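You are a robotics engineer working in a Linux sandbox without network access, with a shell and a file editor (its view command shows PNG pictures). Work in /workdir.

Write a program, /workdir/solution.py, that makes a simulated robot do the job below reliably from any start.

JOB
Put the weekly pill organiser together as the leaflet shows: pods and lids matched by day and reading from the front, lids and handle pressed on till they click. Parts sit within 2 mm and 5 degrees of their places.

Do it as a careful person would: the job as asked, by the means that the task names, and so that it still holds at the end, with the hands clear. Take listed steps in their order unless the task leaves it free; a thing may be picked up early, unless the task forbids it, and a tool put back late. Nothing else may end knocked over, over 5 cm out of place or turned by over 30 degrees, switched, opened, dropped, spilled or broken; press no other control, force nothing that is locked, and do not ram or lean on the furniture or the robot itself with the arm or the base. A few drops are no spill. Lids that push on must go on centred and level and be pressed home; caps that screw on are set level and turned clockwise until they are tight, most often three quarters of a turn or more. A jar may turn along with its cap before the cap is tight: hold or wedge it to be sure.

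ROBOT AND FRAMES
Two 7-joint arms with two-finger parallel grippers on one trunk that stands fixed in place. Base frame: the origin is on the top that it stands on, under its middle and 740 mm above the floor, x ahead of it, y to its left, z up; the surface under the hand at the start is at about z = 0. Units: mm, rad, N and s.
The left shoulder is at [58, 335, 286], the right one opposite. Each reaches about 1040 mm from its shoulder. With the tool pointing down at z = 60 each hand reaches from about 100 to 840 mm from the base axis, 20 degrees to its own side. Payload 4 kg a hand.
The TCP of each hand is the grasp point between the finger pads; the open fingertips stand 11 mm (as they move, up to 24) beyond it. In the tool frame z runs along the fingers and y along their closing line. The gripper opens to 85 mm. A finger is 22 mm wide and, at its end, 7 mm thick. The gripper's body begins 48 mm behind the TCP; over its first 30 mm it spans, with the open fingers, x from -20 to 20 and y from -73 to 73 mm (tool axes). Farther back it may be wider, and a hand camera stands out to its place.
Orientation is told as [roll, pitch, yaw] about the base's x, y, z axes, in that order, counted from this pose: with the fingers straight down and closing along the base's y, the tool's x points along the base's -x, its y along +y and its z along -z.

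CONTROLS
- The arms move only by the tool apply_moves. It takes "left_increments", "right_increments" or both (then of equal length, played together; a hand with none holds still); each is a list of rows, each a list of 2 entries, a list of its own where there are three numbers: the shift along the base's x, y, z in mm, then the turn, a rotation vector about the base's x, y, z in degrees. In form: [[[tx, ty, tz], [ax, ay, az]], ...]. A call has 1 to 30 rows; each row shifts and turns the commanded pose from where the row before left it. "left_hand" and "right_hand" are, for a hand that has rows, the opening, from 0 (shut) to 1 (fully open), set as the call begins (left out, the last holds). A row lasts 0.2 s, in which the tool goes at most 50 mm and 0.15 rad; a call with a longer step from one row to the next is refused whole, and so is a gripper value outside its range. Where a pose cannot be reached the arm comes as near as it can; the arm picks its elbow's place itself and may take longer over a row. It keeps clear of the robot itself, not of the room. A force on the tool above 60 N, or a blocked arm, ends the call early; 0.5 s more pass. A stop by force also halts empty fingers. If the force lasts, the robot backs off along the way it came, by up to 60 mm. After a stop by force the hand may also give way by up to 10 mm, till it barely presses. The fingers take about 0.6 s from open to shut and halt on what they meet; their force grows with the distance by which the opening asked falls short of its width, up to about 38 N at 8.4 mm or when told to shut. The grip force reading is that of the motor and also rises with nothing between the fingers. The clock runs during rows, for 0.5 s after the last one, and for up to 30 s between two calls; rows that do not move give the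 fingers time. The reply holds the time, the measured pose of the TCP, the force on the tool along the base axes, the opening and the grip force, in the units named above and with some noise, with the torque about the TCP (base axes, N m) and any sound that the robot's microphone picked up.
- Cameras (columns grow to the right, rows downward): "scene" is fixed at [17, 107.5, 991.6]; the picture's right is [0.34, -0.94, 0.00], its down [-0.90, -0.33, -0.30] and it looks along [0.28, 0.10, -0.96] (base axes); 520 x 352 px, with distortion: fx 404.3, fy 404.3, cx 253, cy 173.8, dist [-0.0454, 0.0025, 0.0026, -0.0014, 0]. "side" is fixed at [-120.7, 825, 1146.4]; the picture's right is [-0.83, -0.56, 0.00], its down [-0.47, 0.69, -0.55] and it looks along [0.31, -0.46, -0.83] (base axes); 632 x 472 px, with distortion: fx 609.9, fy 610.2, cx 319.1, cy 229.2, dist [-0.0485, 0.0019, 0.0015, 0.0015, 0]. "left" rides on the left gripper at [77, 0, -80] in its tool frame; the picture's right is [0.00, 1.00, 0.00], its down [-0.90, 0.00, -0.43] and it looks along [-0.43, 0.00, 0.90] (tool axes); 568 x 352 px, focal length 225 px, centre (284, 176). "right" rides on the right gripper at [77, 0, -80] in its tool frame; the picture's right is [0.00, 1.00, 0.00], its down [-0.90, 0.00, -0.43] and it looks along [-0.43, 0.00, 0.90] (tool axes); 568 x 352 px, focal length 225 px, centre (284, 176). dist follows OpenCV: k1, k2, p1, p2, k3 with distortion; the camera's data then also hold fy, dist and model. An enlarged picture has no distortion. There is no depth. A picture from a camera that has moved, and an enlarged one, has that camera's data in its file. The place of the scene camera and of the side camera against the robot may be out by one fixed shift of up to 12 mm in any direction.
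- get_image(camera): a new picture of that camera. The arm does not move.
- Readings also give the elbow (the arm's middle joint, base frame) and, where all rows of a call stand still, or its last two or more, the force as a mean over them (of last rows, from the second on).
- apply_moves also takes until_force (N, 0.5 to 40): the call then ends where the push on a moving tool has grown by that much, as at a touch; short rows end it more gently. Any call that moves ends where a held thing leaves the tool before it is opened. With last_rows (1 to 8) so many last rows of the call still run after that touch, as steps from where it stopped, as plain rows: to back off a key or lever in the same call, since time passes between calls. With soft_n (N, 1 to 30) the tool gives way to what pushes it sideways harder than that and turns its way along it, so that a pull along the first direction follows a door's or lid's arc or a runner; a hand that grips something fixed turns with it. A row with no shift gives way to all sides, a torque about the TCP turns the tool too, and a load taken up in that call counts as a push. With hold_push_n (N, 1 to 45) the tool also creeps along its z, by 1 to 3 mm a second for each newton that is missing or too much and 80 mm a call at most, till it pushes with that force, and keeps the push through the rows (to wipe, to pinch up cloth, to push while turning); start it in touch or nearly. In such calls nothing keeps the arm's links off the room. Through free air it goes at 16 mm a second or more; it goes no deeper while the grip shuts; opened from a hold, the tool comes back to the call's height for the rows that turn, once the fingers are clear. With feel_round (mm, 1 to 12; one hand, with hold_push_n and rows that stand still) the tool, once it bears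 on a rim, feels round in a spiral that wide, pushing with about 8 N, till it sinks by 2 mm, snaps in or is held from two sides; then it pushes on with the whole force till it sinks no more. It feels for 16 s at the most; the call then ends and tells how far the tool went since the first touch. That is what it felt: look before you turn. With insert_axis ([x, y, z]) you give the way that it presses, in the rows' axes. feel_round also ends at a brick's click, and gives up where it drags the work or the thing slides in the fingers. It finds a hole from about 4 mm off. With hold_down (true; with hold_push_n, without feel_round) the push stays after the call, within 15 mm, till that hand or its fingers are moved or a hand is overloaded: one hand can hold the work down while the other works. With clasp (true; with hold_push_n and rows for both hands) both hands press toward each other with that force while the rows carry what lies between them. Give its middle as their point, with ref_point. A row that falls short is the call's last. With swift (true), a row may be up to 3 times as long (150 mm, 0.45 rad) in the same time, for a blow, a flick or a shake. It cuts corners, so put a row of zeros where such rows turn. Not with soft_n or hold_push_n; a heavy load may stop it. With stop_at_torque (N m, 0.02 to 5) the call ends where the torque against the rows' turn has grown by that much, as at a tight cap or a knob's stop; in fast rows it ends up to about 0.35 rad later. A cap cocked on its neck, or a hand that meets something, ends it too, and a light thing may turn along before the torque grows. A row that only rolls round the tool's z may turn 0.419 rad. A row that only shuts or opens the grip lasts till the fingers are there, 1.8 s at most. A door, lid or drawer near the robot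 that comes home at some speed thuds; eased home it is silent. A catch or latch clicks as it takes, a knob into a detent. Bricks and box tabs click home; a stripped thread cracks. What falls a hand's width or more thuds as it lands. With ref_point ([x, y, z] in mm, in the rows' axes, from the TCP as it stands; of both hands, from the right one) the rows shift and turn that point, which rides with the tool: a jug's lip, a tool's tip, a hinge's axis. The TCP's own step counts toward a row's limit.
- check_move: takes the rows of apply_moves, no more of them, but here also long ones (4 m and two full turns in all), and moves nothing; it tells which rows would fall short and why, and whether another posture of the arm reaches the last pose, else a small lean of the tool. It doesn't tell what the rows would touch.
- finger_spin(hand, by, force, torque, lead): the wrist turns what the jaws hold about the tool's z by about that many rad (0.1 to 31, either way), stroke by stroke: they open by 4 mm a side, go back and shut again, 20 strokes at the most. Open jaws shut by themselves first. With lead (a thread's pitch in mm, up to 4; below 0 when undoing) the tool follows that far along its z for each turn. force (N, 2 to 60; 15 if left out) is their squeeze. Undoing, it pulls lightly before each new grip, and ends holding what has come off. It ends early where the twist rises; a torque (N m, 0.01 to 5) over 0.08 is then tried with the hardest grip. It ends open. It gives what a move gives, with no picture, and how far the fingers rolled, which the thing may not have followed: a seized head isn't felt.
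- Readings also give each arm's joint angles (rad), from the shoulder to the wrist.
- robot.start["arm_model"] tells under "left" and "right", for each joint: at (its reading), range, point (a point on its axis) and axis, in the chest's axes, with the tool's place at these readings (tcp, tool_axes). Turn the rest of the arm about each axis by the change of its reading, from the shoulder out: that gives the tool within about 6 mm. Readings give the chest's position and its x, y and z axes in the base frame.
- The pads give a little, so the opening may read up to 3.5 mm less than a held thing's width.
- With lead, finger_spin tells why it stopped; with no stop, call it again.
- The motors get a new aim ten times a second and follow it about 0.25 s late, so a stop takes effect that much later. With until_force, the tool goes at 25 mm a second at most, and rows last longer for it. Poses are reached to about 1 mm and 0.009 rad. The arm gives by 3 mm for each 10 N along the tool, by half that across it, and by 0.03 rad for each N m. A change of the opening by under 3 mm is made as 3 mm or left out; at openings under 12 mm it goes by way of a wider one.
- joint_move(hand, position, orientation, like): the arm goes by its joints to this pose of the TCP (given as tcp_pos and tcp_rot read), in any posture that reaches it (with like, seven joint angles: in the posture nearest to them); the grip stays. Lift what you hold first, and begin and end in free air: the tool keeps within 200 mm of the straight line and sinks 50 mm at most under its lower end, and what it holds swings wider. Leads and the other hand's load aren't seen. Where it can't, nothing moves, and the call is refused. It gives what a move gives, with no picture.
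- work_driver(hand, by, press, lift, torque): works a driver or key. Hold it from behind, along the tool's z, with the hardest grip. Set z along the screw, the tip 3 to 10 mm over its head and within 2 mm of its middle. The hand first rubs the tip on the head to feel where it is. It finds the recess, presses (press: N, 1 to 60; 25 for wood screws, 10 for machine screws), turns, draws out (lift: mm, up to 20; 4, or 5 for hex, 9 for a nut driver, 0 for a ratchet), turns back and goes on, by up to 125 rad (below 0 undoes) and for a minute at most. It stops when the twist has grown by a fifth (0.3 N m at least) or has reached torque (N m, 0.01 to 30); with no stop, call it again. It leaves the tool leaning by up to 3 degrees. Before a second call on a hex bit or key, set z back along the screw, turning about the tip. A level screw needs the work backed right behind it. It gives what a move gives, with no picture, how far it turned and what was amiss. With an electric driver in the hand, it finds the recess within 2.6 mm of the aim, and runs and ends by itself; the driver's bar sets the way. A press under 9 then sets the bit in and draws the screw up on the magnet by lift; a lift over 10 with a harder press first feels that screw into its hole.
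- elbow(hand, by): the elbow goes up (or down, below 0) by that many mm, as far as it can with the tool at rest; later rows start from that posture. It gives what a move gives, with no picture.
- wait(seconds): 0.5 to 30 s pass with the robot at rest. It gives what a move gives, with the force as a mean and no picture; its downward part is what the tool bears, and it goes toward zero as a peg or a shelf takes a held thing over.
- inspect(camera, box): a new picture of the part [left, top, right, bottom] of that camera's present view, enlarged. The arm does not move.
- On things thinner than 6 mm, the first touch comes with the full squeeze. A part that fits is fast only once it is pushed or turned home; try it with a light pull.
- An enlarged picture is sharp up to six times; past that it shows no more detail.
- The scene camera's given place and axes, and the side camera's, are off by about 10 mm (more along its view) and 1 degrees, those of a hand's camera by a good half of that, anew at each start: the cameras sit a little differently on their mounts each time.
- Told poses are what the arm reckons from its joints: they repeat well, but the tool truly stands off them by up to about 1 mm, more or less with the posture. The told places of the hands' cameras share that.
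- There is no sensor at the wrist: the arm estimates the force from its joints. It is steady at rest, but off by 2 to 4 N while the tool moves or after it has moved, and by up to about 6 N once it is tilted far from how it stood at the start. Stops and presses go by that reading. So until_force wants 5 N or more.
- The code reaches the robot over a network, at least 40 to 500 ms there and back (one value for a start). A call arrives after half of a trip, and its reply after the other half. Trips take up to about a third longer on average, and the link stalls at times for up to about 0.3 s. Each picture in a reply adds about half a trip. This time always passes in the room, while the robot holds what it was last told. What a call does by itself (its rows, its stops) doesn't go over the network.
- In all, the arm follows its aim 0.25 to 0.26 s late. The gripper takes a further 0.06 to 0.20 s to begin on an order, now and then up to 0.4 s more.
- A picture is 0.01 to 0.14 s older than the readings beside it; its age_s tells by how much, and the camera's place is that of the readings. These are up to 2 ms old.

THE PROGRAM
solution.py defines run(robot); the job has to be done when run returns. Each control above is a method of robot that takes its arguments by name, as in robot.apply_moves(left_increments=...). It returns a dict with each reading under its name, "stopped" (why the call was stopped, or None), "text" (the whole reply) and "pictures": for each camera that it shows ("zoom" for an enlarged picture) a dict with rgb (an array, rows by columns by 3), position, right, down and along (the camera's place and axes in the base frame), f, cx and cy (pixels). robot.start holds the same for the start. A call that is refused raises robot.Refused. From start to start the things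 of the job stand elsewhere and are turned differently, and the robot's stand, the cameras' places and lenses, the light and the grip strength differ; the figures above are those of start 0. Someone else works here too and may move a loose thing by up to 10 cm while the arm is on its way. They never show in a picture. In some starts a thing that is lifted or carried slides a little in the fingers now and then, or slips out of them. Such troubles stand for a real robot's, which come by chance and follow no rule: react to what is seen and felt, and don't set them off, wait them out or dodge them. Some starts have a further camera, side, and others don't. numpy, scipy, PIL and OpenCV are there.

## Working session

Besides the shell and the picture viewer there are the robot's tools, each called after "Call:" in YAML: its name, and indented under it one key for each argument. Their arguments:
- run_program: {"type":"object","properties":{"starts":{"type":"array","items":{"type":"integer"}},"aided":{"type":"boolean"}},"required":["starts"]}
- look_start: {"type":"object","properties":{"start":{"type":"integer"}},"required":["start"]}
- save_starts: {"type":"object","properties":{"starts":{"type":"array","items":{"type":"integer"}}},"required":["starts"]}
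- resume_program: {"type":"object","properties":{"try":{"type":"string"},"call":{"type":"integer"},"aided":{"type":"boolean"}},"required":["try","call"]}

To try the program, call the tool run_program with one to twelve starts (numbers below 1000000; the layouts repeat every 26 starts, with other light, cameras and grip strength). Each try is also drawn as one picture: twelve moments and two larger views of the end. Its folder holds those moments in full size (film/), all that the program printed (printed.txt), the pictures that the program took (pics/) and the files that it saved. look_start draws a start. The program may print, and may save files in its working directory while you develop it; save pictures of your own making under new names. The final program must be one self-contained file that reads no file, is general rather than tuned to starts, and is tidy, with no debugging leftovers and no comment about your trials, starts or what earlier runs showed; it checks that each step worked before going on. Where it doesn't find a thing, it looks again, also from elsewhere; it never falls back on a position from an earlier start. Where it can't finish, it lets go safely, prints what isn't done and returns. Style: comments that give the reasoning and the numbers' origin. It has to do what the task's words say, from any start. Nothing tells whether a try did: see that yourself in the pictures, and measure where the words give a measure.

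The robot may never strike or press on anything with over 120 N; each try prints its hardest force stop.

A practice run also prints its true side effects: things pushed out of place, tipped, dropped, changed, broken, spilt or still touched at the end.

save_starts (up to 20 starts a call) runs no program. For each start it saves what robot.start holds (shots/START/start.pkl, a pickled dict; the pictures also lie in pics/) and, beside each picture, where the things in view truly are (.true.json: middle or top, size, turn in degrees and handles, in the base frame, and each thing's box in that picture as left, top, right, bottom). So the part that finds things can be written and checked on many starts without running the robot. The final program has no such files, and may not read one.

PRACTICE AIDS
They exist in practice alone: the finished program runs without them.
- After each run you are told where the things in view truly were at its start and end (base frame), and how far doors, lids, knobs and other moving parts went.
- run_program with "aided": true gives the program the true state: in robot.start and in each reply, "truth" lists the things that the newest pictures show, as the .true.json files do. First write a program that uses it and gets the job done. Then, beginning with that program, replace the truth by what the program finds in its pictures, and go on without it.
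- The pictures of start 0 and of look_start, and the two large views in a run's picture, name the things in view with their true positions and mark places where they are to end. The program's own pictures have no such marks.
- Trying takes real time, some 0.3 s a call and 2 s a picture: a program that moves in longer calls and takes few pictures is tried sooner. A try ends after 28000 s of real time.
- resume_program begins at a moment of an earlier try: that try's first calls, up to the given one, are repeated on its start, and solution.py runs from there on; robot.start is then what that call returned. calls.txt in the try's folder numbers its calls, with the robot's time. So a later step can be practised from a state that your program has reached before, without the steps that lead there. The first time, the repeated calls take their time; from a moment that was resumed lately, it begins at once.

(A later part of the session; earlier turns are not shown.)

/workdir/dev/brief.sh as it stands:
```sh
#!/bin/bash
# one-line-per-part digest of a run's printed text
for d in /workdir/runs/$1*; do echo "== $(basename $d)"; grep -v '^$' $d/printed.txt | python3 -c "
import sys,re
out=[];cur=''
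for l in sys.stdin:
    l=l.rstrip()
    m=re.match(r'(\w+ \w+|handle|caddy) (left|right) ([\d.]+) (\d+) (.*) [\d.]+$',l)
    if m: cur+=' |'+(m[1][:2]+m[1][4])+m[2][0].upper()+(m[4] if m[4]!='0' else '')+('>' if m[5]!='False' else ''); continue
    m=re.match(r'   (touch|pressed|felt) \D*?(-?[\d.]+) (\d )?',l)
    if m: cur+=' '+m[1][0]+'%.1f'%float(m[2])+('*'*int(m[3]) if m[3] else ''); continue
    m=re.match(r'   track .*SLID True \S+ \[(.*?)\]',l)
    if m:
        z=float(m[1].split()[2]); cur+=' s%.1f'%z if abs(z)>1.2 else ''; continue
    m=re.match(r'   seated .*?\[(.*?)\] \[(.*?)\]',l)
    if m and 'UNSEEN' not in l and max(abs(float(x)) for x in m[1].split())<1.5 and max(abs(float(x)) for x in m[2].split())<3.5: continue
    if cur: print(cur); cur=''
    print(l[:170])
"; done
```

Call:
run_program:
  starts: [26,28,30,31,32,39,45,46,47,48,49,50]

```text
start 26: the program ran to its end; ended at 883 s after 599 calls; force stops 0; side effects: none; picture: runs/015_start26/film.png
truly, at the start (base frame, mm): pill caddy middle [202.0, 222.0, 9.0], turned -87.0 degrees; red day pod middle [161.0, 487.0, 14.0], turned -11.0 degrees; orange day pod middle [497.0, 470.0, 14.0], turned -89.0 degrees; yellow day pod middle [232.0, 412.0, 14.0], turned -87.0 degrees; green day pod middle [275.0, 478.0, 14.0], turned -70.0 degrees; blue day pod middle [293.0, 551.0, 14.0], turned -70.0 degrees; purple day pod middle [340.0, 407.0, 14.0], turned -90.0 degrees; pink day pod middle [350.0, 473.0, 14.0], turned -75.0 degrees; red pod lid middle [324.0, -116.0, 7.0], turned -126.0 degrees; orange pod lid middle [415.0, 53.0, 7.0], turned -102.0 degrees; yellow pod lid middle [168.0, -5.0, 7.0], turned -68.0 degrees; green pod lid middle [338.0, -8.0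, 7.0], turned -58.0 degrees; blue pod lid middle [494.0, -59.0, 7.0], turned -16.0 degrees; purple pod lid middle [489.0, 24.0, 7.0], turned -97.0 degrees; pink pod lid middle [251.0, -102.0, 7.0], turned -97.0 degrees; caddy handle middle [353.0, 234.0, 32.0], turned 111.0 degrees
truly, at the end (base frame, mm): pill caddy middle [197.0, 224.0, 9.0], turned -87.0 degrees; red day pod middle [198.0, 333.0, 19.0], turned -87.0 degrees; orange day pod middle [200.0, 296.0, 19.0], turned -87.0 degrees; yellow day pod middle [202.0, 260.0, 19.0], turned -87.0 degrees; green day pod middle [203.0, 225.0, 19.0], turned -87.0 degrees; blue day pod middle [205.0, 189.0, 19.0], turned -87.0 degrees; purple day pod middle [206.0, 153.0, 19.0], turned -87.0 degrees; pink day pod middle [209.0, 117.0, 19.0], turned -87.0 degrees; red pod lid middle [198.0, 333.0, 35.0], turned -87.0 degrees; orange pod lid middle [200.0, 296.0, 35.0], turned -87.0 degrees; yellow pod lid middle [202.0, 260.0, 35.0], turned -87.0 degrees; green pod lid middle [203.0, 225.0, 35.0], turned -87.0 degrees; blue pod lid middle [205.0, 189.0, 35.0], turned -87.0 degrees; purple pod lid middle [206.0, 153.0, 35.0], turned -87.0 degrees; pink pod lid middle [209.0, 117.0, 35.0], turned -87.0 degrees; caddy handle middle [203.0, 224.0, 37.0], turned -87.0 degrees

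start 28: the program ran to its end; ended at 792 s after 519 calls; force stops 0; side effects: none; picture: runs/015_start28/film.png
truly, at the start (base frame, mm): pill caddy middle [262.0, 182.0, 9.0], turned -89.0 degrees; red day pod middle [139.0, 472.0, 14.0], turned -124.0 degrees; orange day pod middle [493.0, 489.0, 14.0], turned -99.0 degrees; yellow day pod middle [165.0, 329.0, 14.0], turned -110.0 degrees; green day pod middle [234.0, 488.0, 14.0], turned -107.0 degrees; blue day pod middle [310.0, 541.0, 14.0], turned -59.0 degrees; purple day pod middle [233.0, 424.0, 14.0], turned -113.0 degrees; pink day pod middle [415.0, 453.0, 14.0], turned -83.0 degrees; red pod lid middle [320.0, -73.0, 7.0], turned -102.0 degrees; orange pod lid middle [412.0, 20.0, 7.0], turned -74.0 degrees; yellow pod lid middle [162.0, 14.0, 7.0], turned -83.0 degrees; green pod lid middle [340.0, -6.0, 7.0], turned -74.0 degrees; blue pod lid middle [485.0, -101.0, 7.0], turned -89.0 degrees; purple pod lid middle [310.0, -137.0, 7.0], turned -97.0 degrees; pink pod lid middle [235.0, -42.0, 7.0], turned -106.0 degrees; caddy handle middle [398.0, 235.0, 32.0], turned -61.0 degrees
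truly, at the end (base frame, mm): pill caddy middle [263.0, 184.0, 9.0], turned -89.0 degrees; red day pod middle [267.0, 292.0, 19.0], turned -89.0 degrees; orange day pod middle [268.0, 256.0, 19.0], turned -89.0 degrees; yellow day pod middle [268.0, 220.0, 19.0], turned -89.0 degrees; green day pod middle [268.0, 184.0, 19.0], turned -89.0 degrees; blue day pod middle [269.0, 148.0, 19.0], turned -89.0 degrees; purple day pod middle [270.0, 112.0, 19.0], turned -89.0 degrees; pink day pod middle [271.0, 76.0, 19.0], turned -89.0 degrees; red pod lid middle [267.0, 292.0, 35.0], turned -89.0 degrees; orange pod lid middle [268.0, 256.0, 35.0], turned -89.0 degrees; yellow pod lid middle [268.0, 220.0, 35.0], turned -89.0 degrees; green pod lid middle [268.0, 184.0, 35.0], turned -89.0 degrees; blue pod lid middle [269.0, 148.0, 35.0], turned -89.0 degrees; purple pod lid middle [270.0, 112.0, 35.0], turned -89.0 degrees; pink pod lid middle [271.0, 76.0, 35.0], turned -89.0 degrees; caddy handle middle [269.0, 184.0, 37.0], turned 91.0 degrees

start 30: the program ran to its end; ended at 792 s after 533 calls; force stops 0; side effects: none; picture: runs/015_start30/film.png
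truly, at the start (base frame, mm): pill caddy middle [254.0, 97.0, 9.0], turned -101.0 degrees; red day pod middle [157.0, 304.0, 14.0], turned -93.0 degrees; orange day pod middle [514.0, 366.0, 14.0], turned -78.0 degrees; yellow day pod middle [244.0, 346.0, 14.0], turned -134.0 degrees; green day pod middle [270.0, 426.0, 14.0], turned 64.0 degrees; blue day pod middle [421.0, 409.0, 14.0], turned -71.0 degrees; purple day pod middle [315.0, 339.0, 14.0], turned -94.0 degrees; pink day pod middle [370.0, 280.0, 14.0], turned -90.0 degrees; red pod lid middle [328.0, -193.0, 7.0], turned -98.0 degrees; orange pod lid middle [477.0, -12.0, 7.0], turned -83.0 degrees; yellow pod lid middle [231.0, -99.0, 7.0], turned -111.0 degrees; green pod lid middle [374.0, -131.0, 7.0], turned -85.0 degrees; blue pod lid middle [533.0, -149.0, 7.0], turned -81.0 degrees; purple pod lid middle [443.0, -124.0, 7.0], turned 98.0 degrees; pink pod lid middle [149.0, -175.0, 7.0], turned 58.0 degrees; caddy handle middle [406.0, 97.0, 32.0], turned -83.0 degrees
truly, at the end (base frame, mm): pill caddy middle [254.0, 96.0, 9.0], turned -101.0 degrees; red day pod middle [281.0, 201.0, 19.0], turned -101.0 degrees; orange day pod middle [274.0, 166.0, 19.0], turned -101.0 degrees; yellow day pod middle [267.0, 131.0, 19.0], turned -101.0 degrees; green day pod middle [261.0, 95.0, 19.0], turned -101.0 degrees; blue day pod middle [253.0, 60.0, 19.0], turned -101.0 degrees; purple day pod middle [246.0, 25.0, 19.0], turned -101.0 degrees; pink day pod middle [239.0, -11.0, 19.0], turned -101.0 degrees; red pod lid middle [281.0, 201.0, 35.0], turned -101.0 degrees; orange pod lid middle [274.0, 166.0, 35.0], turned -101.0 degrees; yellow pod lid middle [267.0, 131.0, 35.0], turned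 -101.0 degrees; green pod lid middle [261.0, 95.0, 35.0], turned -101.0 degrees; blue pod lid middle [253.0, 60.0, 35.0], turned -101.0 degrees; purple pod lid middle [246.0, 25.0, 35.0], turned -101.0 degrees; pink pod lid middle [239.0, -11.0, 35.0], turned -101.0 degrees; caddy handle middle [260.0, 95.0, 37.0], turned 79.0 degrees

start 31: the program ran to its end; ended at 724 s after 521 calls; force stops 0; side effects: none; picture: runs/015_start31/film.png
truly, at the start (base frame, mm): pill caddy middle [232.0, 1.0, 9.0], turned -97.0 degrees; red day pod middle [122.0, 214.0, 14.0], turned -51.0 degrees; orange day pod middle [502.0, 284.0, 14.0], turned 66.0 degrees; yellow day pod middle [241.0, 203.0, 14.0], turned -88.0 degrees; green day pod middle [296.0, 310.0, 14.0], turned -132.0 degrees; blue day pod middle [407.0, 304.0, 14.0], turned -81.0 degrees; purple day pod middle [310.0, 200.0, 14.0], turned -170.0 degrees; pink day pod middle [413.0, 220.0, 14.0], turned -113.0 degrees; red pod lid middle [320.0, -264.0, 7.0], turned -99.0 degrees; orange pod lid middle [412.0, -213.0, 7.0], turned -92.0 degrees; yellow pod lid middle [124.0, -137.0, 7.0], turned -101.0 degrees; green pod lid middle [247.0, -196.0, 7.0], turned -96.0 degrees; blue pod lid middle [544.0, -258.0, 7.0], turned -20.0 degrees; purple pod lid middle [460.0, -283.0, 7.0], turned -119.0 degrees; pink pod lid middle [201.0, -314.0, 7.0], turned -73.0 degrees; caddy handle middle [406.0, -29.0, 32.0], turned -103.0 degrees
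truly, at the end (base frame, mm): pill caddy middle [232.0, 4.0, 9.0], turned -97.0 degrees; red day pod middle [251.0, 111.0, 19.0], turned -97.0 degrees; orange day pod middle [247.0, 75.0, 19.0], turned -97.0 degrees; yellow day pod middle [242.0, 39.0, 19.0], turned -97.0 degrees; green day pod middle [238.0, 3.0, 19.0], turned -97.0 degrees; blue day pod middle [234.0, -32.0, 19.0], turned -97.0 degrees; purple day pod middle [229.0, -68.0, 19.0], turned -97.0 degrees; pink day pod middle [225.0, -104.0, 19.0], turned -97.0 degrees; red pod lid middle [251.0, 111.0, 35.0], turned -97.0 degrees; orange pod lid middle [247.0, 75.0, 35.0], turned -97.0 degrees; yellow pod lid middle [242.0, 39.0, 35.0], turned -97.0 degrees; green pod lid middle [238.0, 3.0, 35.0], turned -97.0 degrees; blue pod lid middle [234.0, -32.0, 35.0], turned -97.0 degrees; purple pod lid middle [229.0, -68.0, 35.0], turned -97.0 degrees; pink pod lid middle [225.0, -104.0, 35.0], turned -97.0 degrees; caddy handle middle [238.0, 3.0, 37.0], turned 83.0 degrees

start 32: the program ran to its end; ended at 1102 s after 665 calls; force stops 0; side effects: none; picture: runs/015_start32/film.png
truly, at the start (base frame, mm): pill caddy middle [154.0, 117.0, 9.0], turned 90.0 degrees; red day pod middle [138.0, 411.0, 14.0], turned -88.0 degrees; orange day pod middle [530.0, 467.0, 14.0], turned -63.0 degrees; yellow day pod middle [255.0, 370.0, 14.0], turned -77.0 degrees; green day pod middle [278.0, 498.0, 14.0], turned -68.0 degrees; blue day pod middle [352.0, 512.0, 14.0], turned -61.0 degrees; purple day pod middle [307.0, 278.0, 14.0], turned -120.0 degrees; pink day pod middle [392.0, 439.0, 14.0], turned 7.0 degrees; red pod lid middle [325.0, -95.0, 7.0], turned 96.0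 degrees; orange pod lid middle [341.0, 121.0, 7.0], turned -80.0 degrees; yellow pod lid middle [357.0, 49.0, 7.0], turned -79.0 degrees; green pod lid middle [240.0, 8.0, 7.0], turned -109.0 degrees; blue pod lid middle [451.0, -12.0, 7.0], turned -68.0 degrees; purple pod lid middle [472.0, -83.0, 7.0], turned -59.0 degrees; pink pod lid middle [172.0, -101.0, 7.0], turned -117.0 degrees; caddy handle middle [447.0, 187.0, 32.0], turned -102.0 degrees
truly, at the end (base frame, mm): pill caddy middle [102.0, 179.0, 9.0], turned 90.0 degrees; red day pod middle [138.0, 411.0, 14.0], turned -88.0 degrees; orange day pod middle [530.0, 467.0, 14.0], turned -63.0 degrees; yellow day pod middle [255.0, 370.0, 14.0], turned -77.0 degrees; green day pod middle [278.0, 498.0, 14.0], turned -68.0 degrees; blue day pod middle [352.0, 512.0, 14.0], turned -61.0 degrees; purple day pod middle [307.0, 278.0, 14.0], turned -120.0 degrees; pink day pod middle [392.0, 439.0, 14.0], turned 7.0 degrees; red pod lid middle [325.0, -95.0, 7.0], turned 96.0 degrees; orange pod lid middle [341.0, 121.0, 7.0], turned -80.0 degrees; yellow pod lid middle [357.0, 49.0, 7.0], turned -79.0 degrees; green pod lid middle [240.0, 8.0, 7.0], turned -109.0 degrees; blue pod lid middle [451.0, -12.0, 7.0], turned -68.0 degrees; purple pod lid middle [472.0, -83.0, 7.0], turned -59.0 degrees; pink pod lid middle [172.0, -101.0, 7.0], turned -117.0 degrees; caddy handle middle [447.0, 187.0, 32.0], turned -102.0 degrees

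start 39: the program ran to its end; ended at 969 s after 605 calls; force stops 0; side effects: none; picture: runs/015_start39/film.png
truly, at the start (base frame, mm): pill caddy middle [191.0, -24.0, 9.0], turned 60.0 degrees; red day pod middle [235.0, 290.0, 14.0], turned -105.0 degrees; orange day pod middle [368.0, 350.0, 14.0], turned -122.0 degrees; yellow day pod middle [171.0, 159.0, 14.0], turned -92.0 degrees; green day pod middle [249.0, 169.0, 14.0], turned -83.0 degrees; blue day pod middle [490.0, 275.0, 14.0], turned -76.0 degrees; purple day pod middle [325.0, 201.0, 14.0], turned -86.0 degrees; pink day pod middle [380.0, 251.0, 14.0], turned -89.0 degrees; red pod lid middle [326.0, -266.0, 7.0], turned -98.0 degrees; orange pod lid middle [405.0, -199.0, 7.0], turned -86.0 degrees; yellow pod lid middle [203.0, -212.0, 7.0], turned -101.0 degrees; green pod lid middle [342.0, -135.0, 7.0], turned -84.0 degrees; blue pod lid middle [488.0, -263.0, 7.0], turned 39.0 degrees; purple pod lid middle [333.0, -329.0, 7.0], turned -88.0 degrees; pink pod lid middle [148.0, -291.0, 7.0], turned -58.0 degrees; caddy handle middle [443.0, 31.0, 32.0], turned -70.0 degrees
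truly, at the end (base frame, mm): pill caddy middle [191.0, -23.0, 9.0], turned 58.0 degrees; red day pod middle [129.0, -112.0, 19.0], turned 58.0 degrees; orange day pod middle [148.0, -80.0, 19.0], turned 58.0 degrees; yellow day pod middle [167.0, -50.0, 19.0], turned 58.0 degrees; green day pod middle [186.0, -19.0, 19.0], turned 58.0 degrees; blue day pod middle [206.0, 11.0, 19.0], turned 58.0 degrees; purple day pod middle [224.0, 42.0, 19.0], turned 58.0 degrees; pink day pod middle [243.0, 72.0, 19.0], turned 58.0 degrees; red pod lid middle [129.0, -112.0, 35.0], turned 58.0 degrees; orange pod lid middle [148.0, -80.0, 35.0], turned 58.0 degrees; yellow pod lid middle [167.0, -50.0, 35.0], turned 58.0 degrees; green pod lid middle [186.0, -19.0, 35.0], turned 58.0 degrees; blue pod lid middle [206.0, 11.0, 35.0], turned 58.0 degrees; purple pod lid middle [224.0, 42.0, 35.0], turned 58.0 degrees; pink pod lid middle [243.0, 72.0, 35.0], turned 58.0 degrees; caddy handle middle [186.0, -20.0, 37.0], turned -122.0 degrees

start 45: the program ran to its end; ended at 1051 s after 672 calls; force stops 0; side effects: none; picture: runs/015_start45/film.png
truly, at the start (base frame, mm): pill caddy middle [323.0, -54.0, 9.0], turned -99.0 degrees; red day pod middle [138.0, 245.0, 14.0], turned 158.0 degrees; orange day pod middle [497.0, 203.0, 14.0], turned -121.0 degrees; yellow day pod middle [223.0, 141.0, 14.0], turned -60.0 degrees; green day pod middle [260.0, 236.0, 14.0], turned -77.0 degrees; blue day pod middle [349.0, 255.0, 14.0], turned -96.0 degrees; purple day pod middle [325.0, 180.0, 14.0], turned -96.0 degrees; pink day pod middle [400.0, 136.0, 14.0], turned -79.0 degrees; red pod lid middle [273.0, -376.0, 7.0], turned -91.0 degrees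; orange pod lid middle [481.0, -186.0, 7.0], turned -21.0 degrees; yellow pod lid middle [163.0, -271.0, 7.0], turned -102.0 degrees; green pod lid middle [202.0, -172.0, 7.0], turned -70.0 degrees; blue pod lid middle [483.0, -272.0, 7.0], turned 76.0 degrees; purple pod lid middle [344.0, -266.0, 7.0], turned -64.0 degrees; pink pod lid middle [169.0, -335.0, 7.0], turned -94.0 degrees; caddy handle middle [424.0, -70.0, 32.0], turned -93.0 degrees
truly, at the end (base frame, mm): pill caddy middle [323.0, -56.0, 9.0], turned -99.0 degrees; red day pod middle [346.0, 50.0, 19.0], turned -99.0 degrees; orange day pod middle [340.0, 15.0, 19.0], turned -99.0 degrees; yellow day pod middle [335.0, -21.0, 19.0], turned -99.0 degrees; green day pod middle [329.0, -57.0, 19.0], turned -99.0 degrees; blue day pod middle [323.0, -92.0, 19.0], turned -99.0 degrees; purple day pod middle [318.0, -128.0, 19.0], turned -98.0 degrees; pink day pod middle [312.0, -164.0, 19.0], turned -99.0 degrees; red pod lid middle [346.0, 50.0, 35.0], turned -99.0 degrees; orange pod lid middle [340.0, 15.0, 35.0], turned -99.0 degrees; yellow pod lid middle [335.0, -21.0, 35.0], turned -99.0 degrees; green pod lid middle [329.0, -57.0, 35.0], turned -99.0 degrees; blue pod lid middle [323.0, -92.0, 35.0], turned -99.0 degrees; purple pod lid middle [318.0, -128.0, 35.0], turned -98.0 degrees; pink pod lid middle [312.0, -164.0, 35.0], turned -99.0 degrees; caddy handle middle [329.0, -57.0, 37.0], turned 81.0 degrees

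start 46: the program ran to its end; ended at 1158 s after 665 calls; force stops 0; side effects: none; picture: runs/015_start46/film.png
truly, at the start (base frame, mm): pill caddy middle [171.0, 159.0, 9.0], turned 175.0 degrees; red day pod middle [166.0, 314.0, 14.0], turned -96.0 degrees; orange day pod middle [505.0, 391.0, 14.0], turned -131.0 degrees; yellow day pod middle [143.0, 254.0, 14.0], turned -116.0 degrees; green day pod middle [267.0, 409.0, 14.0], turned -115.0 degrees; blue day pod middle [352.0, 372.0, 14.0], turned -100.0 degrees; purple day pod middle [281.0, 304.0, 14.0], turned -109.0 degrees; pink day pod middle [460.0, 262.0, 14.0], turned -121.0 degrees; red pod lid middle [333.0, -200.0, 7.0], turned -120.0 degrees; orange pod lid middle [478.0, 6.0, 7.0], turned -104.0 degrees; yellow pod lid middle [119.0, -6.0, 7.0], turned -76.0 degrees; green pod lid middle [206.0, 13.0, 7.0], turned -76.0 degrees; blue pod lid middle [490.0, -163.0, 7.0], turned -69.0 degrees; purple pod lid middle [302.0, -39.0, 7.0], turned -101.0 degrees; pink pod lid middle [144.0, -163.0, 7.0], turned -75.0 degrees; caddy handle middle [418.0, 72.0, 32.0], turned -87.0 degrees
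truly, at the end (base frame, mm): pill caddy middle [171.0, 159.0, 9.0], turned 175.0 degrees; red day pod middle [277.0, 143.0, 19.0], turned 175.0 degrees; orange day pod middle [242.0, 146.0, 19.0], turned 175.0 degrees; yellow day pod middle [206.0, 150.0, 19.0], turned 175.0 degrees; green day pod middle [170.0, 153.0, 19.0], turned 175.0 degrees; blue day pod middle [134.0, 157.0, 19.0], turned 174.0 degrees; purple day pod middle [98.0, 160.0, 19.0], turned 175.0 degrees; pink day pod middle [63.0, 163.0, 19.0], turned 175.0 degrees; red pod lid middle [277.0, 143.0, 35.0], turned 175.0 degrees; orange pod lid middle [242.0, 146.0, 35.0], turned 174.0 degrees; yellow pod lid middle [206.0, 150.0, 35.0], turned 175.0 degrees; green pod lid middle [170.0, 153.0, 35.0], turned 175.0 degrees; blue pod lid middle [134.0, 157.0, 35.0], turned 174.0 degrees; purple pod lid middle [98.0, 160.0, 35.0], turned 175.0 degrees; pink pod lid middle [63.0, 163.0, 35.0], turned 174.0 degrees; caddy handle middle [170.0, 153.0, 37.0], turned -5.0 degrees

start 47: the program ran to its end; ended at 773 s after 571 calls; force stops 0; side effects: none; picture: runs/015_start47/film.png
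truly, at the start (base frame, mm): pill caddy middle [305.0, 111.0, 9.0], turned 79.0 degrees; red day pod middle [168.0, 322.0, 14.0], turned -98.0 degrees; orange day pod middle [483.0, 381.0, 14.0], turned 93.0 degrees; yellow day pod middle [193.0, 255.0, 14.0], turned -72.0 degrees; green day pod middle [337.0, 398.0, 14.0], turned -106.0 degrees; blue day pod middle [486.0, 287.0, 14.0], turned -3.0 degrees; purple day pod middle [316.0, 316.0, 14.0], turned -68.0 degrees; pink day pod middle [425.0, 296.0, 14.0], turned -97.0 degrees; red pod lid middle [323.0, -212.0, 7.0], turned -161.0 degrees; orange pod lid middle [423.0, -103.0, 7.0], turned -18.0 degrees; yellow pod lid middle [193.0, -40.0, 7.0], turned -125.0 degrees; green pod lid middle [315.0, -106.0, 7.0], turned -105.0 degrees; blue pod lid middle [429.0, -229.0, 7.0], turned -94.0 degrees; purple pod lid middle [400.0, -166.0, 7.0], turned -90.0 degrees; pink pod lid middle [169.0, -155.0, 7.0], turned -119.0 degrees; caddy handle middle [460.0, 98.0, 32.0], turned -98.0 degrees
truly, at the end (base frame, mm): pill caddy middle [305.0, 111.0, 9.0], turned 79.0 degrees; red day pod middle [279.0, 6.0, 19.0], turned 79.0 degrees; orange day pod middle [286.0, 42.0, 19.0], turned 79.0 degrees; yellow day pod middle [293.0, 77.0, 19.0], turned 79.0 degrees; green day pod middle [300.0, 112.0, 19.0], turned 79.0 degrees; blue day pod middle [306.0, 148.0, 19.0], turned 79.0 degrees; purple day pod middle [313.0, 183.0, 19.0], turned 79.0 degrees; pink day pod middle [320.0, 218.0, 19.0], turned 79.0 degrees; red pod lid middle [279.0, 6.0, 35.0], turned 79.0 degrees; orange pod lid middle [286.0, 42.0, 35.0], turned 79.0 degrees; yellow pod lid middle [293.0, 77.0, 35.0], turned 79.0 degrees; green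 pod lid middle [300.0, 112.0, 35.0], turned 79.0 degrees; blue pod lid middle [306.0, 148.0, 35.0], turned 79.0 degrees; purple pod lid middle [313.0, 183.0, 35.0], turned 79.0 degrees; pink pod lid middle [320.0, 218.0, 35.0], turned 79.0 degrees; caddy handle middle [299.0, 113.0, 37.0], turned -101.0 degrees

start 48: the program ran to its end; ended at 1316 s after 729 calls; force stops 0; side effects: none; picture: runs/015_start48/film.png
truly, at the start (base frame, mm): pill caddy middle [257.0, 26.0, 9.0], turned -134.0 degrees; red day pod middle [178.0, 289.0, 14.0], turned -94.0 degrees; orange day pod middle [389.0, 345.0, 14.0], turned -78.0 degrees; yellow day pod middle [152.0, 222.0, 14.0], turned -74.0 degrees; green day pod middle [289.0, 330.0, 14.0], turned 86.0 degrees; blue day pod middle [389.0, 269.0, 14.0], turned -95.0 degrees; purple day pod middle [296.0, 207.0, 14.0], turned -108.0 degrees; pink day pod middle [455.0, 199.0, 14.0], turned -96.0 degrees; red pod lid middle [309.0, -341.0, 7.0], turned -91.0 degrees; orange pod lid middle [326.0, -263.0, 7.0], turned -99.0 degrees; yellow pod lid middle [236.0, -187.0, 7.0], turned -73.0 degrees; green pod lid middle [359.0, -154.0, 7.0], turned -55.0 degrees; blue pod lid middle [502.0, -256.0, 7.0], turned -50.0 degrees; purple pod lid middle [402.0, -250.0, 7.0], turned -94.0 degrees; pink pod lid middle [218.0, -303.0, 7.0], turned -114.0 degrees; caddy handle middle [446.0, 4.0, 32.0], turned -100.0 degrees
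truly, at the end (base frame, mm): pill caddy middle [295.0, 35.0, 9.0], turned -129.0 degrees; red day pod middle [368.0, 115.0, 19.0], turned -129.0 degrees; orange day pod middle [345.0, 87.0, 19.0], turned -129.0 degrees; yellow day pod middle [323.0, 59.0, 19.0], turned -129.0 degrees; green day pod middle [300.0, 31.0, 19.0], turned -129.0 degrees; blue day pod middle [277.0, 4.0, 19.0], turned -129.0 degrees; purple day pod middle [254.0, -25.0, 19.0], turned -129.0 degrees; pink day pod middle [233.0, -53.0, 19.0], turned -129.0 degrees; red pod lid middle [368.0, 115.0, 35.0], turned -129.0 degrees; orange pod lid middle [345.0, 87.0, 35.0], turned -129.0 degrees; yellow pod lid middle [323.0, 59.0, 35.0], turned -129.0 degrees; green pod lid middle [300.0, 31.0, 35.0], turned -129.0 degrees; blue pod lid middle [277.0, 4.0, 35.0], turned -129.0 degrees; purple pod lid middle [254.0, -25.0, 35.0], turned -129.0 degrees; pink pod lid middle [233.0, -53.0, 35.0], turned -129.0 degrees; caddy handle middle [300.0, 32.0, 37.0], turned 51.0 degrees

start 49: the program ran to its end; ended at 1088 s after 590 calls; force stops 0; side effects: none; picture: runs/015_start49/film.png
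truly, at the start (base frame, mm): pill caddy middle [217.0, 54.0, 9.0], turned 126.0 degrees; red day pod middle [149.0, 255.0, 14.0], turned -110.0 degrees; orange day pod middle [477.0, 348.0, 14.0], turned -97.0 degrees; yellow day pod middle [222.0, 263.0, 14.0], turned -85.0 degrees; green day pod middle [265.0, 373.0, 14.0], turned -65.0 degrees; blue day pod middle [351.0, 321.0, 14.0], turned -76.0 degrees; purple day pod middle [328.0, 229.0, 14.0], turned -98.0 degrees; pink day pod middle [408.0, 261.0, 14.0], turned -94.0 degrees; red pod lid middle [336.0, -236.0, 7.0], turned -81.0 degrees; orange pod lid middle [394.0, -154.0, 7.0], turned 148.0 degrees; yellow pod lid middle [177.0, -154.0, 7.0], turned -106.0 degrees; green pod lid middle [299.0, -130.0, 7.0], turned -75.0 degrees; blue pod lid middle [532.0, -198.0, 7.0], turned -108.0 degrees; purple pod lid middle [406.0, -259.0, 7.0], turned -87.0 degrees; pink pod lid middle [186.0, -232.0, 7.0], turned 28.0 degrees; caddy handle middle [413.0, 55.0, 32.0], turned -98.0 degrees
truly, at the end (base frame, mm): pill caddy middle [215.0, 54.0, 9.0], turned 126.0 degrees; red day pod middle [274.0, -36.0, 19.0], turned 126.0 degrees; orange day pod middle [253.0, -7.0, 19.0], turned 126.0 degrees; yellow day pod middle [232.0, 22.0, 19.0], turned 126.0 degrees; green day pod middle [210.0, 51.0, 19.0], turned 127.0 degrees; blue day pod middle [189.0, 80.0, 19.0], turned 126.0 degrees; purple day pod middle [168.0, 109.0, 19.0], turned 126.0 degrees; pink day pod middle [146.0, 138.0, 19.0], turned 126.0 degrees; red pod lid middle [274.0, -36.0, 35.0], turned 126.0 degrees; orange pod lid middle [253.0, -7.0, 35.0], turned 126.0 degrees; yellow pod lid middle [232.0, 22.0, 35.0], turned 126.0 degrees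; green pod lid middle [210.0, 51.0, 35.0], turned 127.0 degrees; blue pod lid middle [189.0, 80.0, 35.0], turned 126.0 degrees; purple pod lid middle [168.0, 109.0, 35.0], turned 126.0 degrees; pink pod lid middle [146.0, 138.0, 35.0], turned 126.0 degrees; caddy handle middle [210.0, 51.0, 37.0], turned -54.0 degrees

start 50: the program ran to its end; ended at 853 s after 589 calls; force stops 0; side effects: none; picture: runs/015_start50/film.png
truly, at the start (base frame, mm): pill caddy middle [196.0, 120.0, 9.0], turned -69.0 degrees; red day pod middle [251.0, 382.0, 14.0], turned -149.0 degrees; orange day pod middle [527.0, 370.0, 14.0], turned -97.0 degrees; yellow day pod middle [224.0, 315.0, 14.0], turned -82.0 degrees; green day pod middle [333.0, 393.0, 14.0], turned -106.0 degrees; blue day pod middle [440.0, 381.0, 14.0], turned -77.0 degrees; purple day pod middle [360.0, 310.0, 14.0], turned -73.0 degrees; pink day pod middle [441.0, 312.0, 14.0], turned -164.0 degrees; red pod lid middle [332.0, -210.0, 7.0], turned -78.0 degrees; orange pod lid middle [404.0, -75.0, 7.0], turned -74.0 degrees; yellow pod lid middle [208.0, -85.0, 7.0], turned -109.0 degrees; green pod lid middle [318.0, -89.0, 7.0], turned -92.0 degrees; blue pod lid middle [545.0, -146.0, 7.0], turned -86.0 degrees; purple pod lid middle [437.0, -150.0, 7.0], turned -82.0 degrees; pink pod lid middle [197.0, -160.0, 7.0], turned 168.0 degrees; caddy handle middle [426.0, 109.0, 32.0], turned -64.0 degrees
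truly, at the end (base frame, mm): pill caddy middle [198.0, 115.0, 9.0], turned -69.0 degrees; red day pod middle [165.0, 218.0, 19.0], turned -69.0 degrees; orange day pod middle [178.0, 184.0, 19.0], turned -69.0 degrees; yellow day pod middle [191.0, 151.0, 19.0], turned -69.0 degrees; green day pod middle [204.0, 117.0, 19.0], turned -69.0 degrees; blue day pod middle [217.0, 84.0, 19.0], turned -69.0 degrees; purple day pod middle [230.0, 51.0, 19.0], turned -69.0 degrees; pink day pod middle [243.0, 16.0, 19.0], turned -69.0 degrees; red pod lid middle [165.0, 218.0, 35.0], turned -69.0 degrees; orange pod lid middle [178.0, 184.0, 35.0], turned -69.0 degrees; yellow pod lid middle [191.0, 151.0, 35.0], turned -68.0 degrees; green pod lid middle [204.0, 117.0, 35.0], turned -68.0 degrees; blue pod lid middle [217.0, 84.0, 35.0], turned -68.0 degrees; purple pod lid middle [230.0, 51.0, 35.0], turned -69.0 degrees; pink pod lid middle [243.0, 16.0, 35.0], turned -69.0 degrees; caddy handle middle [204.0, 117.0, 37.0], turned 111.0 degrees
```

```bash
cd /workdir; dev/brief.sh 015
```

```text
== 015_start26
survey 79 154.0 missing []
 |MOpL12> |MOpR t0.5 |TUpL> |TUpR t0.0 |WEpR12 t0.1 |THpL> |THpR t-0.2 |FRpL12 t-0.2 |SApL12 t-0.1 |SUpL t0.1 |MOlR s-1.4 t3.1 p0.5 f0.7 p-0.9* |TUlR t1.0 p-0.4* |WElR t0.7 p-0.8* |THlR t1.2 p-0.2* |FRlR s-4.9 t0.3 p-1.2* |SAlR> |SAlR s-1.3 t0.0 p-1.5* |SUlR t0.3 p-1.2* |halR s-2.5 t12.1 p11.4 f-1.1*
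The organiser is together.
END {'check_move': 155, 'apply_moves': 316, 'joint_move': 17, 'get_image': 64, 'elbow': 4, 'inspect': 43} cpu 48
== 015_start28
survey 79 163.0 missing []
 |MOpL24> |MOpR t-0.0 |TUpL12 t0.1 |WEpR12> s-1.4 |WEpR t0.1 |THpR24 t-0.5 |FRpL t0.2 |SApL12 t0.2 |SUpL t0.1 |MOlR t1.0 p-0.1* |TUlR t1.1 p-0.6* |WElR t0.8 p-0.8* |THlR s-1.4 t0.7 p-0.9* |FRlR t1.4 p-0.3* |SAlR s-1.4 t0.7 p-0.5* |SUlR t2.8 p2.1 f-0.9* |halR s-1.4 t9.6 p9.4 f-1.2*
The organiser is together.
END {'check_move': 131, 'apply_moves': 280, 'joint_move': 5, 'get_image': 62, 'elbow': 4, 'inspect': 37} cpu 43
== 015_start30
survey 85 164.7 missing []
 |MOpR12> |MOpR t10.8 p10.4 f-0.1 |TUpL t0.3 |WEpR t-0.1 |THpL12 t-0.1 |FRpL t0.7 |SApL t0.6 |SUpL t0.3 |MOlL s-1.6 t-0.4 p-2.2* |TUlR> s-1.3 |TUlR t0.9 p-0.8* |WElR t0.4 p-1.5* |THlR t1.1 p-0.4* |FRlR12 s-1.6 t-0.4 p-2.3* |SAlR t0.3 p-1.7* |SUlL s-1.8 t-0.7 p-1.9* |halL s-2.8 t1.0 p-1.1*
The organiser is together.
END {'check_move': 131, 'apply_moves': 280, 'joint_move': 11, 'elbow': 10, 'get_image': 64, 'inspect': 37} cpu 42
== 015_start31
survey 83 149.8 missing []
 |MOpR t-0.3 |TUpL t0.4 |WEpR t0.1 |THpR t-0.1 |FRpL s-3.5 t0.3 |SApR t0.3 |SUpR t0.2
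   track 285 caddy  False 0.0 [0. 0. 0.] [0. 0. 0.]
SUN pod: the caddy is no longer where it was
 |MOlR t0.9 p-0.8* |TUlR t0.9 p-0.8* |WElL t1.3 p-0.6* |THlL t0.3 p-1.2* |FRlR12> s-3.9 |FRlR t0.9 p-0.7* |SAlR t0.7 p-1.0* |SUlL t2.3 p-0.8* |halL s-4.3 t7.5 p7.4 f-4.7*
The organiser is together.
END {'check_move': 123, 'apply_moves': 280, 'joint_move': 8, 'get_image': 63, 'elbow': 11, 'inspect': 36} cpu 46
== 015_start32
survey 77 149.8 missing []
 |MOpL35>
   track 95 MON pod  False 0.48 [0. 0. 0.] [0. 0. 0.]
MON pod: the MON pod is no longer where it was
   fallen 116 MON pod 0.48 [143. 409.  14.] up [-0. -0.  1.] []
   fallen 133 MON pod 0.39 [137. 412.  14.] up [-0.  0.  1.] []
   fallen 150 MON pod 0.44 [142. 407.  21.] up [-0.18  0.23  0.96] []
   fallen 166 MON pod 0.43 [136. 418.  15.] up [-0. -0. -1.] []
MON pod: the MON pod is nowhere to be seen
   fallen 243 MON pod 0.89 [136. 410.  14.] up [-0.  0.  1.] []
   track 246 MON pod  False 0.49 [-0.  0.  0.] [0. 0. 0.]
   track 249 MON pod  False 0.51 [-0.  0.  0.] [0. 0. 0.]
MON pod: the MON pod's print can't be read
   fallen 269 MON pod 0.46 [142. 415.  17.] up [-0.19 -0.03  0.98] []
   fallen 285 MON pod 0.39 [138. 406.  14.] up [0. 0. 1.] []
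   fallen 300 MON pod 0.54 [140. 408.  18.] up [0.04 0.14 0.99] []
   fallen 316 MON pod 0.57 [134. 411.  13.] up [-0.  0.  1.] []
MON pod: the MON pod is nowhere to be seen
   fallen 394 MON pod 0.88 [136. 410.  14.] up [-0.  0.  1.] []
   track 397 MON pod  False 0.47 [-0.  0.  0.] [0. 0. 0.]
   track 400 MON pod  False 0.5 [-0.  0.  0.] [0. 0. 0.]
MON pod: the MON pod's print can't be read
   fallen 420 MON pod 0.52 [142. 417.  15.] up [-0.  0.  1.] []
   fallen 436 MON pod 0.39 [138. 407.  13.] up [-0. -0.  1.] []
   fallen 451 MON pod 0.45 [141. 411.  20.] up [-0.95  0.03  0.32] []
   fallen 467 MON pod 0.61 [134. 411.  13.] up [ 0. -0.  1.] []
   track 470 MON pod  False 0.47 [ 0. -0.  0.] [0. 0. 0.]
   track 473 MON pod  False 0.48 [ 0. -0.  0.] [0. 0. 0.]
MON pod: the MON pod's print can't be read
   fallen 494 MON pod 0.63 [142. 408.  16.] up [-1.  0.  0.] []
 |MOpL>
   track 502 MON pod  False 0.46 [-0. -0. -0.] [0. 0. 0.]
MON pod: the MON pod is no longer where it was
   fallen 524 MON pod 0.59 [134. 415.  13.] up [-0. -0.  1.] []
   fallen 540 MON pod 0.57 [138. 416.  12.] up [-0.  0.  1.] []
   fallen 556 MON pod 0.57 [135. 414.  14.] up [-0. -0.  1.] []
   fallen 574 MON pod 0.41 [140. 408.  20.] up [-1.   -0.05  0.07] []
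MON pod: the MON pod is nowhere to be seen
   fallen 657 MON pod 0.8 [136. 410.  13.] up [-0. -0.  1.] []
   track 660 MON pod  False 0.48 [-0. -0.  0.] [0. 0. 0.]
   track 663 MON pod  False 0.47 [-0. -0.  0.] [0. 0. 0.]
MON pod: the MON pod's print can't be read
Stopped: the MON pod's print can't be read. Not in place: MON pod, TUE pod, WED pod, THU pod, FRI pod, SAT pod, SUN pod, MON lid, TUE lid, WED lid, THU lid, FRI lid, SAT 
END {'check_move': 226, 'apply_moves': 227, 'joint_move': 8, 'get_image': 108, 'elbow': 7, 'inspect': 89} cpu 183
== 015_start39
survey 83 156.3 missing []
 |MOpR> |MOpL t-0.6 |TUpL s-2.6 t0.2 |WEpL12
  ! 195 stopped in row 14 (left hand): the held thing left the tool; the commanded pose is now the measured one
WED pod: the WED pod slipped out of the fingers
   fallen 218 WED pod 1.08 [156.  91.  14.] up [-0.  0.  1.] []
 |WEpL s-3.9 t10.7 p0.5 |THpL t-0.3 |FRpL t0.3 |SApL t0.7 |SUpL t0.0 |MOlL s-2.2 t5.5 p5.1 f1.4* |TUlR s-4.5 t0.6 p-1.2* |WElL t0.9 p-0.8* |THlL s-2.9 t0.4 p-1.4* |FRlR12 s-1.8 t-0.7 p-2.4* |SAlR t1.0 p-0.5* |SUlL12> s-1.4 |SUlL t3.2 p0.8 f0.9 p-0.7* |halL t0.5 p-0.7*
The organiser is together.
END {'check_move': 145, 'apply_moves': 318, 'joint_move': 13, 'get_image': 66, 'elbow': 20, 'inspect': 43} cpu 57
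== 015_start45
survey 84 167.2 missing []
 |MOpR t-0.8 |TUpR t-0.5 |WEpR t-0.4 |THpR t-0.2 |FRpR t0.4 |SApR t-0.0 |SUpR s-3.0 t0.4 |MOlL12 s-2.5 t1.5 p-3.3* |TUlR t0.7 p-0.8* |WElL12 s-2.2 t-0.5 p-1.8* |THlL s-1.7 t0.0 p-1.4* |FRlR t1.1 p-0.6* |SAlR
  ! 442 stopped in row 4 (right hand): the held thing left the tool; the commanded pose is now the measured one
SAT lid: the SAT lid slipped out of the fingers
   fallen 464 SAT lid 1.01 [ 330. -226.    6.] up [0. 0. 1.] []
 |SAlR t0.8 p-0.8* |SUlL12> s-1.3 |SUlL s-2.1 t-0.4 p-1.9* |halL> s2.9 |halL
   track 596 handle  False 0.0 [-0.  0.  0.] [0. 0. 0.]
handle: the handle is no longer where it was
 |halL100>
   track 629 handle SLID False 0.0 [-0.  0. -0.] [ 0. -0.  0.]
 |halL s-6.5 t-1.0 p-2.3*
The organiser is together.
END {'check_move': 182, 'apply_moves': 338, 'joint_move': 9, 'get_image': 81, 'elbow': 17, 'inspect': 45} cpu 112
== 015_start46
survey 79 183.3 missing []
 |MOpR12> |MOpR t-0.4 |TUpL t-0.4 |WEpR> |WEpR t0.3 |THpR12 t10.2 p-0.1 |FRpR12 t0.5 |SApR t0.4 |SUpR12 s-1.6 t-0.7 |MOlR t0.8 p-0.7* |TUlR> |TUlR t1.1 p-0.5* |WElR12> s-2.3 |WElR t0.7 p-0.7* |THlR
  ! 475 stopped in row 4 (right hand): the held thing left the tool; the commanded pose is now the measured one
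THU lid: the THU lid slipped out of the fingers
   fallen 497 THU lid 1.05 [201.  27.   6.] up [-0.  0.  1.] []
 |THlR t1.1 p-0.6* |FRlR t1.4 p-0.6* |SAlR t0.9 p-0.9* |SUlL> |SUlR s-4.7 t-0.1 p-1.7* |halR s-13.0 t-1.5 p-4.9*
The organiser is together.
END {'check_move': 175, 'apply_moves': 346, 'joint_move': 20, 'get_image': 71, 'elbow': 7, 'inspect': 46} cpu 62
== 015_start47
survey 80 136.7 missing []
 |MOpR12> |MOpR t-0.5 |TUpL t-0.0 |WEpR t0.1 |THpL t-0.2 |FRpL24> |FRpL t0.3 |SApL t0.1 |SUpL t0.1 |MOlL t1.1 p-1.0* |TUlR> |TUlR t0.8 p-1.3* |WElL s-1.3 t1.1 p-0.8* |THlL t0.5 p-1.2* |FRlL s-1.2 t0.5 p-1.1* |SAlL t3.3 p3.0 f-0.0* |SUlL t0.9 p-0.7* |halL s-2.6 t0.9 p-1.6*
The organiser is together.
END {'check_move': 146, 'apply_moves': 301, 'elbow': 11, 'get_image': 67, 'joint_move': 8, 'inspect': 38} cpu 63
== 015_start48
survey 82 168.4 missing []
 |MOpR24 t-0.3 |TUpL t0.5 |WEpR12 t0.1 |THpR t-0.2 |FRpR t0.3 |SApR t0.0 |SUpR t-0.2 |MOlR12 s-1.9 t0.1 p-0.6 f-1.1 p-3.7* |TUlR s-1.3 t1.0 p-0.8* |WElL s-2.0 t0.7 p-1.2* |THlL
THU lid: the fingers met something on their way down
   fallen 399 THU lid 0.99 [ 358. -153.    5.] up [ 0. -0.  1.] []
 |THlL
THU lid: the fingers met something on their way down
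   fallen 433 THU lid 0.99 [ 358. -153.    5.] up [-0.  0.  1.] []
 |THlL
THU lid: the fingers met something on their way down
   fallen 468 THU lid 0.99 [ 358. -154.    5.] up [ 0. -0.  1.] []
 |THlL s-1.9 t-0.2 p-1.6* |FRlR t1.4 p-0.2* |SAlR t0.5 p-0.6* |SUlL s-1.8 t0.1 p-1.5* |halL s-2.7 t11.7 p11.5 f10.3 p10.1 t10.3 p10.1 f8.9 p8.8 s1.2 t8.7 p8.4 f7.4 p6.9
handle: the handle doesn't go in
 s2.7 |halL s-1.8 t11.8 p11.6 f10.4 p10.0 t10.3 p10.1 f8.9 p8.7 s1.4 t8.8 p8.6 f7.7 p7.6
handle: the handle doesn't go in
 s2.9 |halL s-1.5 t11.8 p11.6 f10.3 p10.2 t9.9 p9.7 f8.6 p8.4 t8.9 p8.6 f-4.3*
The organiser is together.
END {'check_move': 170, 'apply_moves': 401, 'joint_move': 10, 'get_image': 85, 'elbow': 9, 'inspect': 54} cpu 73
== 015_start49
survey 81 177.0 missing []
 |MOpR> |MOpR t-0.2 |TUpL t-0.1 |WEpR t0.3 |THpR12
   track 209 THU pod  False 0.0 [0. 0. 0.] [0. 0. 0.]
THU pod: the THU pod is no longer where it was
   fallen 231 THU pod 1.07 [237. 310.  14.] up [-0. -0.  1.] []
 |THpR t0.2 |FRpL t0.4 |SApL t0.1 |SUpR t0.0 |MOlR t0.0 p-1.4* |TUlL t1.2 p-0.5* |WElL t0.7 p-1.0* |THlR t0.9 p-0.7* |FRlR t0.7 p-1.0* |SAlR t1.3 p-0.7* |SUlL> s-1.7 |SUlR s-1.4 t0.9 p-0.8* |halR s-2.9 t0.9 p-0.2*
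The organiser is together.
END {'check_move': 150, 'apply_moves': 311, 'get_image': 66, 'joint_move': 10, 'elbow': 10, 'inspect': 43} cpu 52
== 015_start50
survey 79 145.6 missing []
 |MOpR12
MON pod: the MON pod is no longer where it was
   fallen 111 MON pod 1.07 [279. 437.  14.] up [-0. -0.  1.] []
 |MOpL12> s-2.2 |MOpR s-4.4 t-0.1 |TUpL> |TUpR s-4.3 t-0.2 |WEpR t-0.0 |THpL t10.1 p5.7 f-0.5
   track 296 caddy  False 0.48 [0. 0. 0.] [0. 0. 0.]
 |FRpL t10.1 p-0.1 |SApL t0.9 |SUpL t-0.1 |MOlR t0.4 p-1.0* |TUlR s-2.9 t0.5 p-1.6* |WElR t0.5 p-1.0* |THlR s-1.6 t0.0 p-1.8* |FRlR12 t0.7 p-1.4* |SAlR s-2.5 t-0.2 p-1.8* |SUlL s-1.2 t0.8 p-0.7* |halR s-1.9 t1.2 p-0.5*
The organiser is together.
END {'check_move': 146, 'apply_moves': 307, 'get_image': 68, 'joint_move': 13, 'elbow': 10, 'inspect': 45} cpu 54
```

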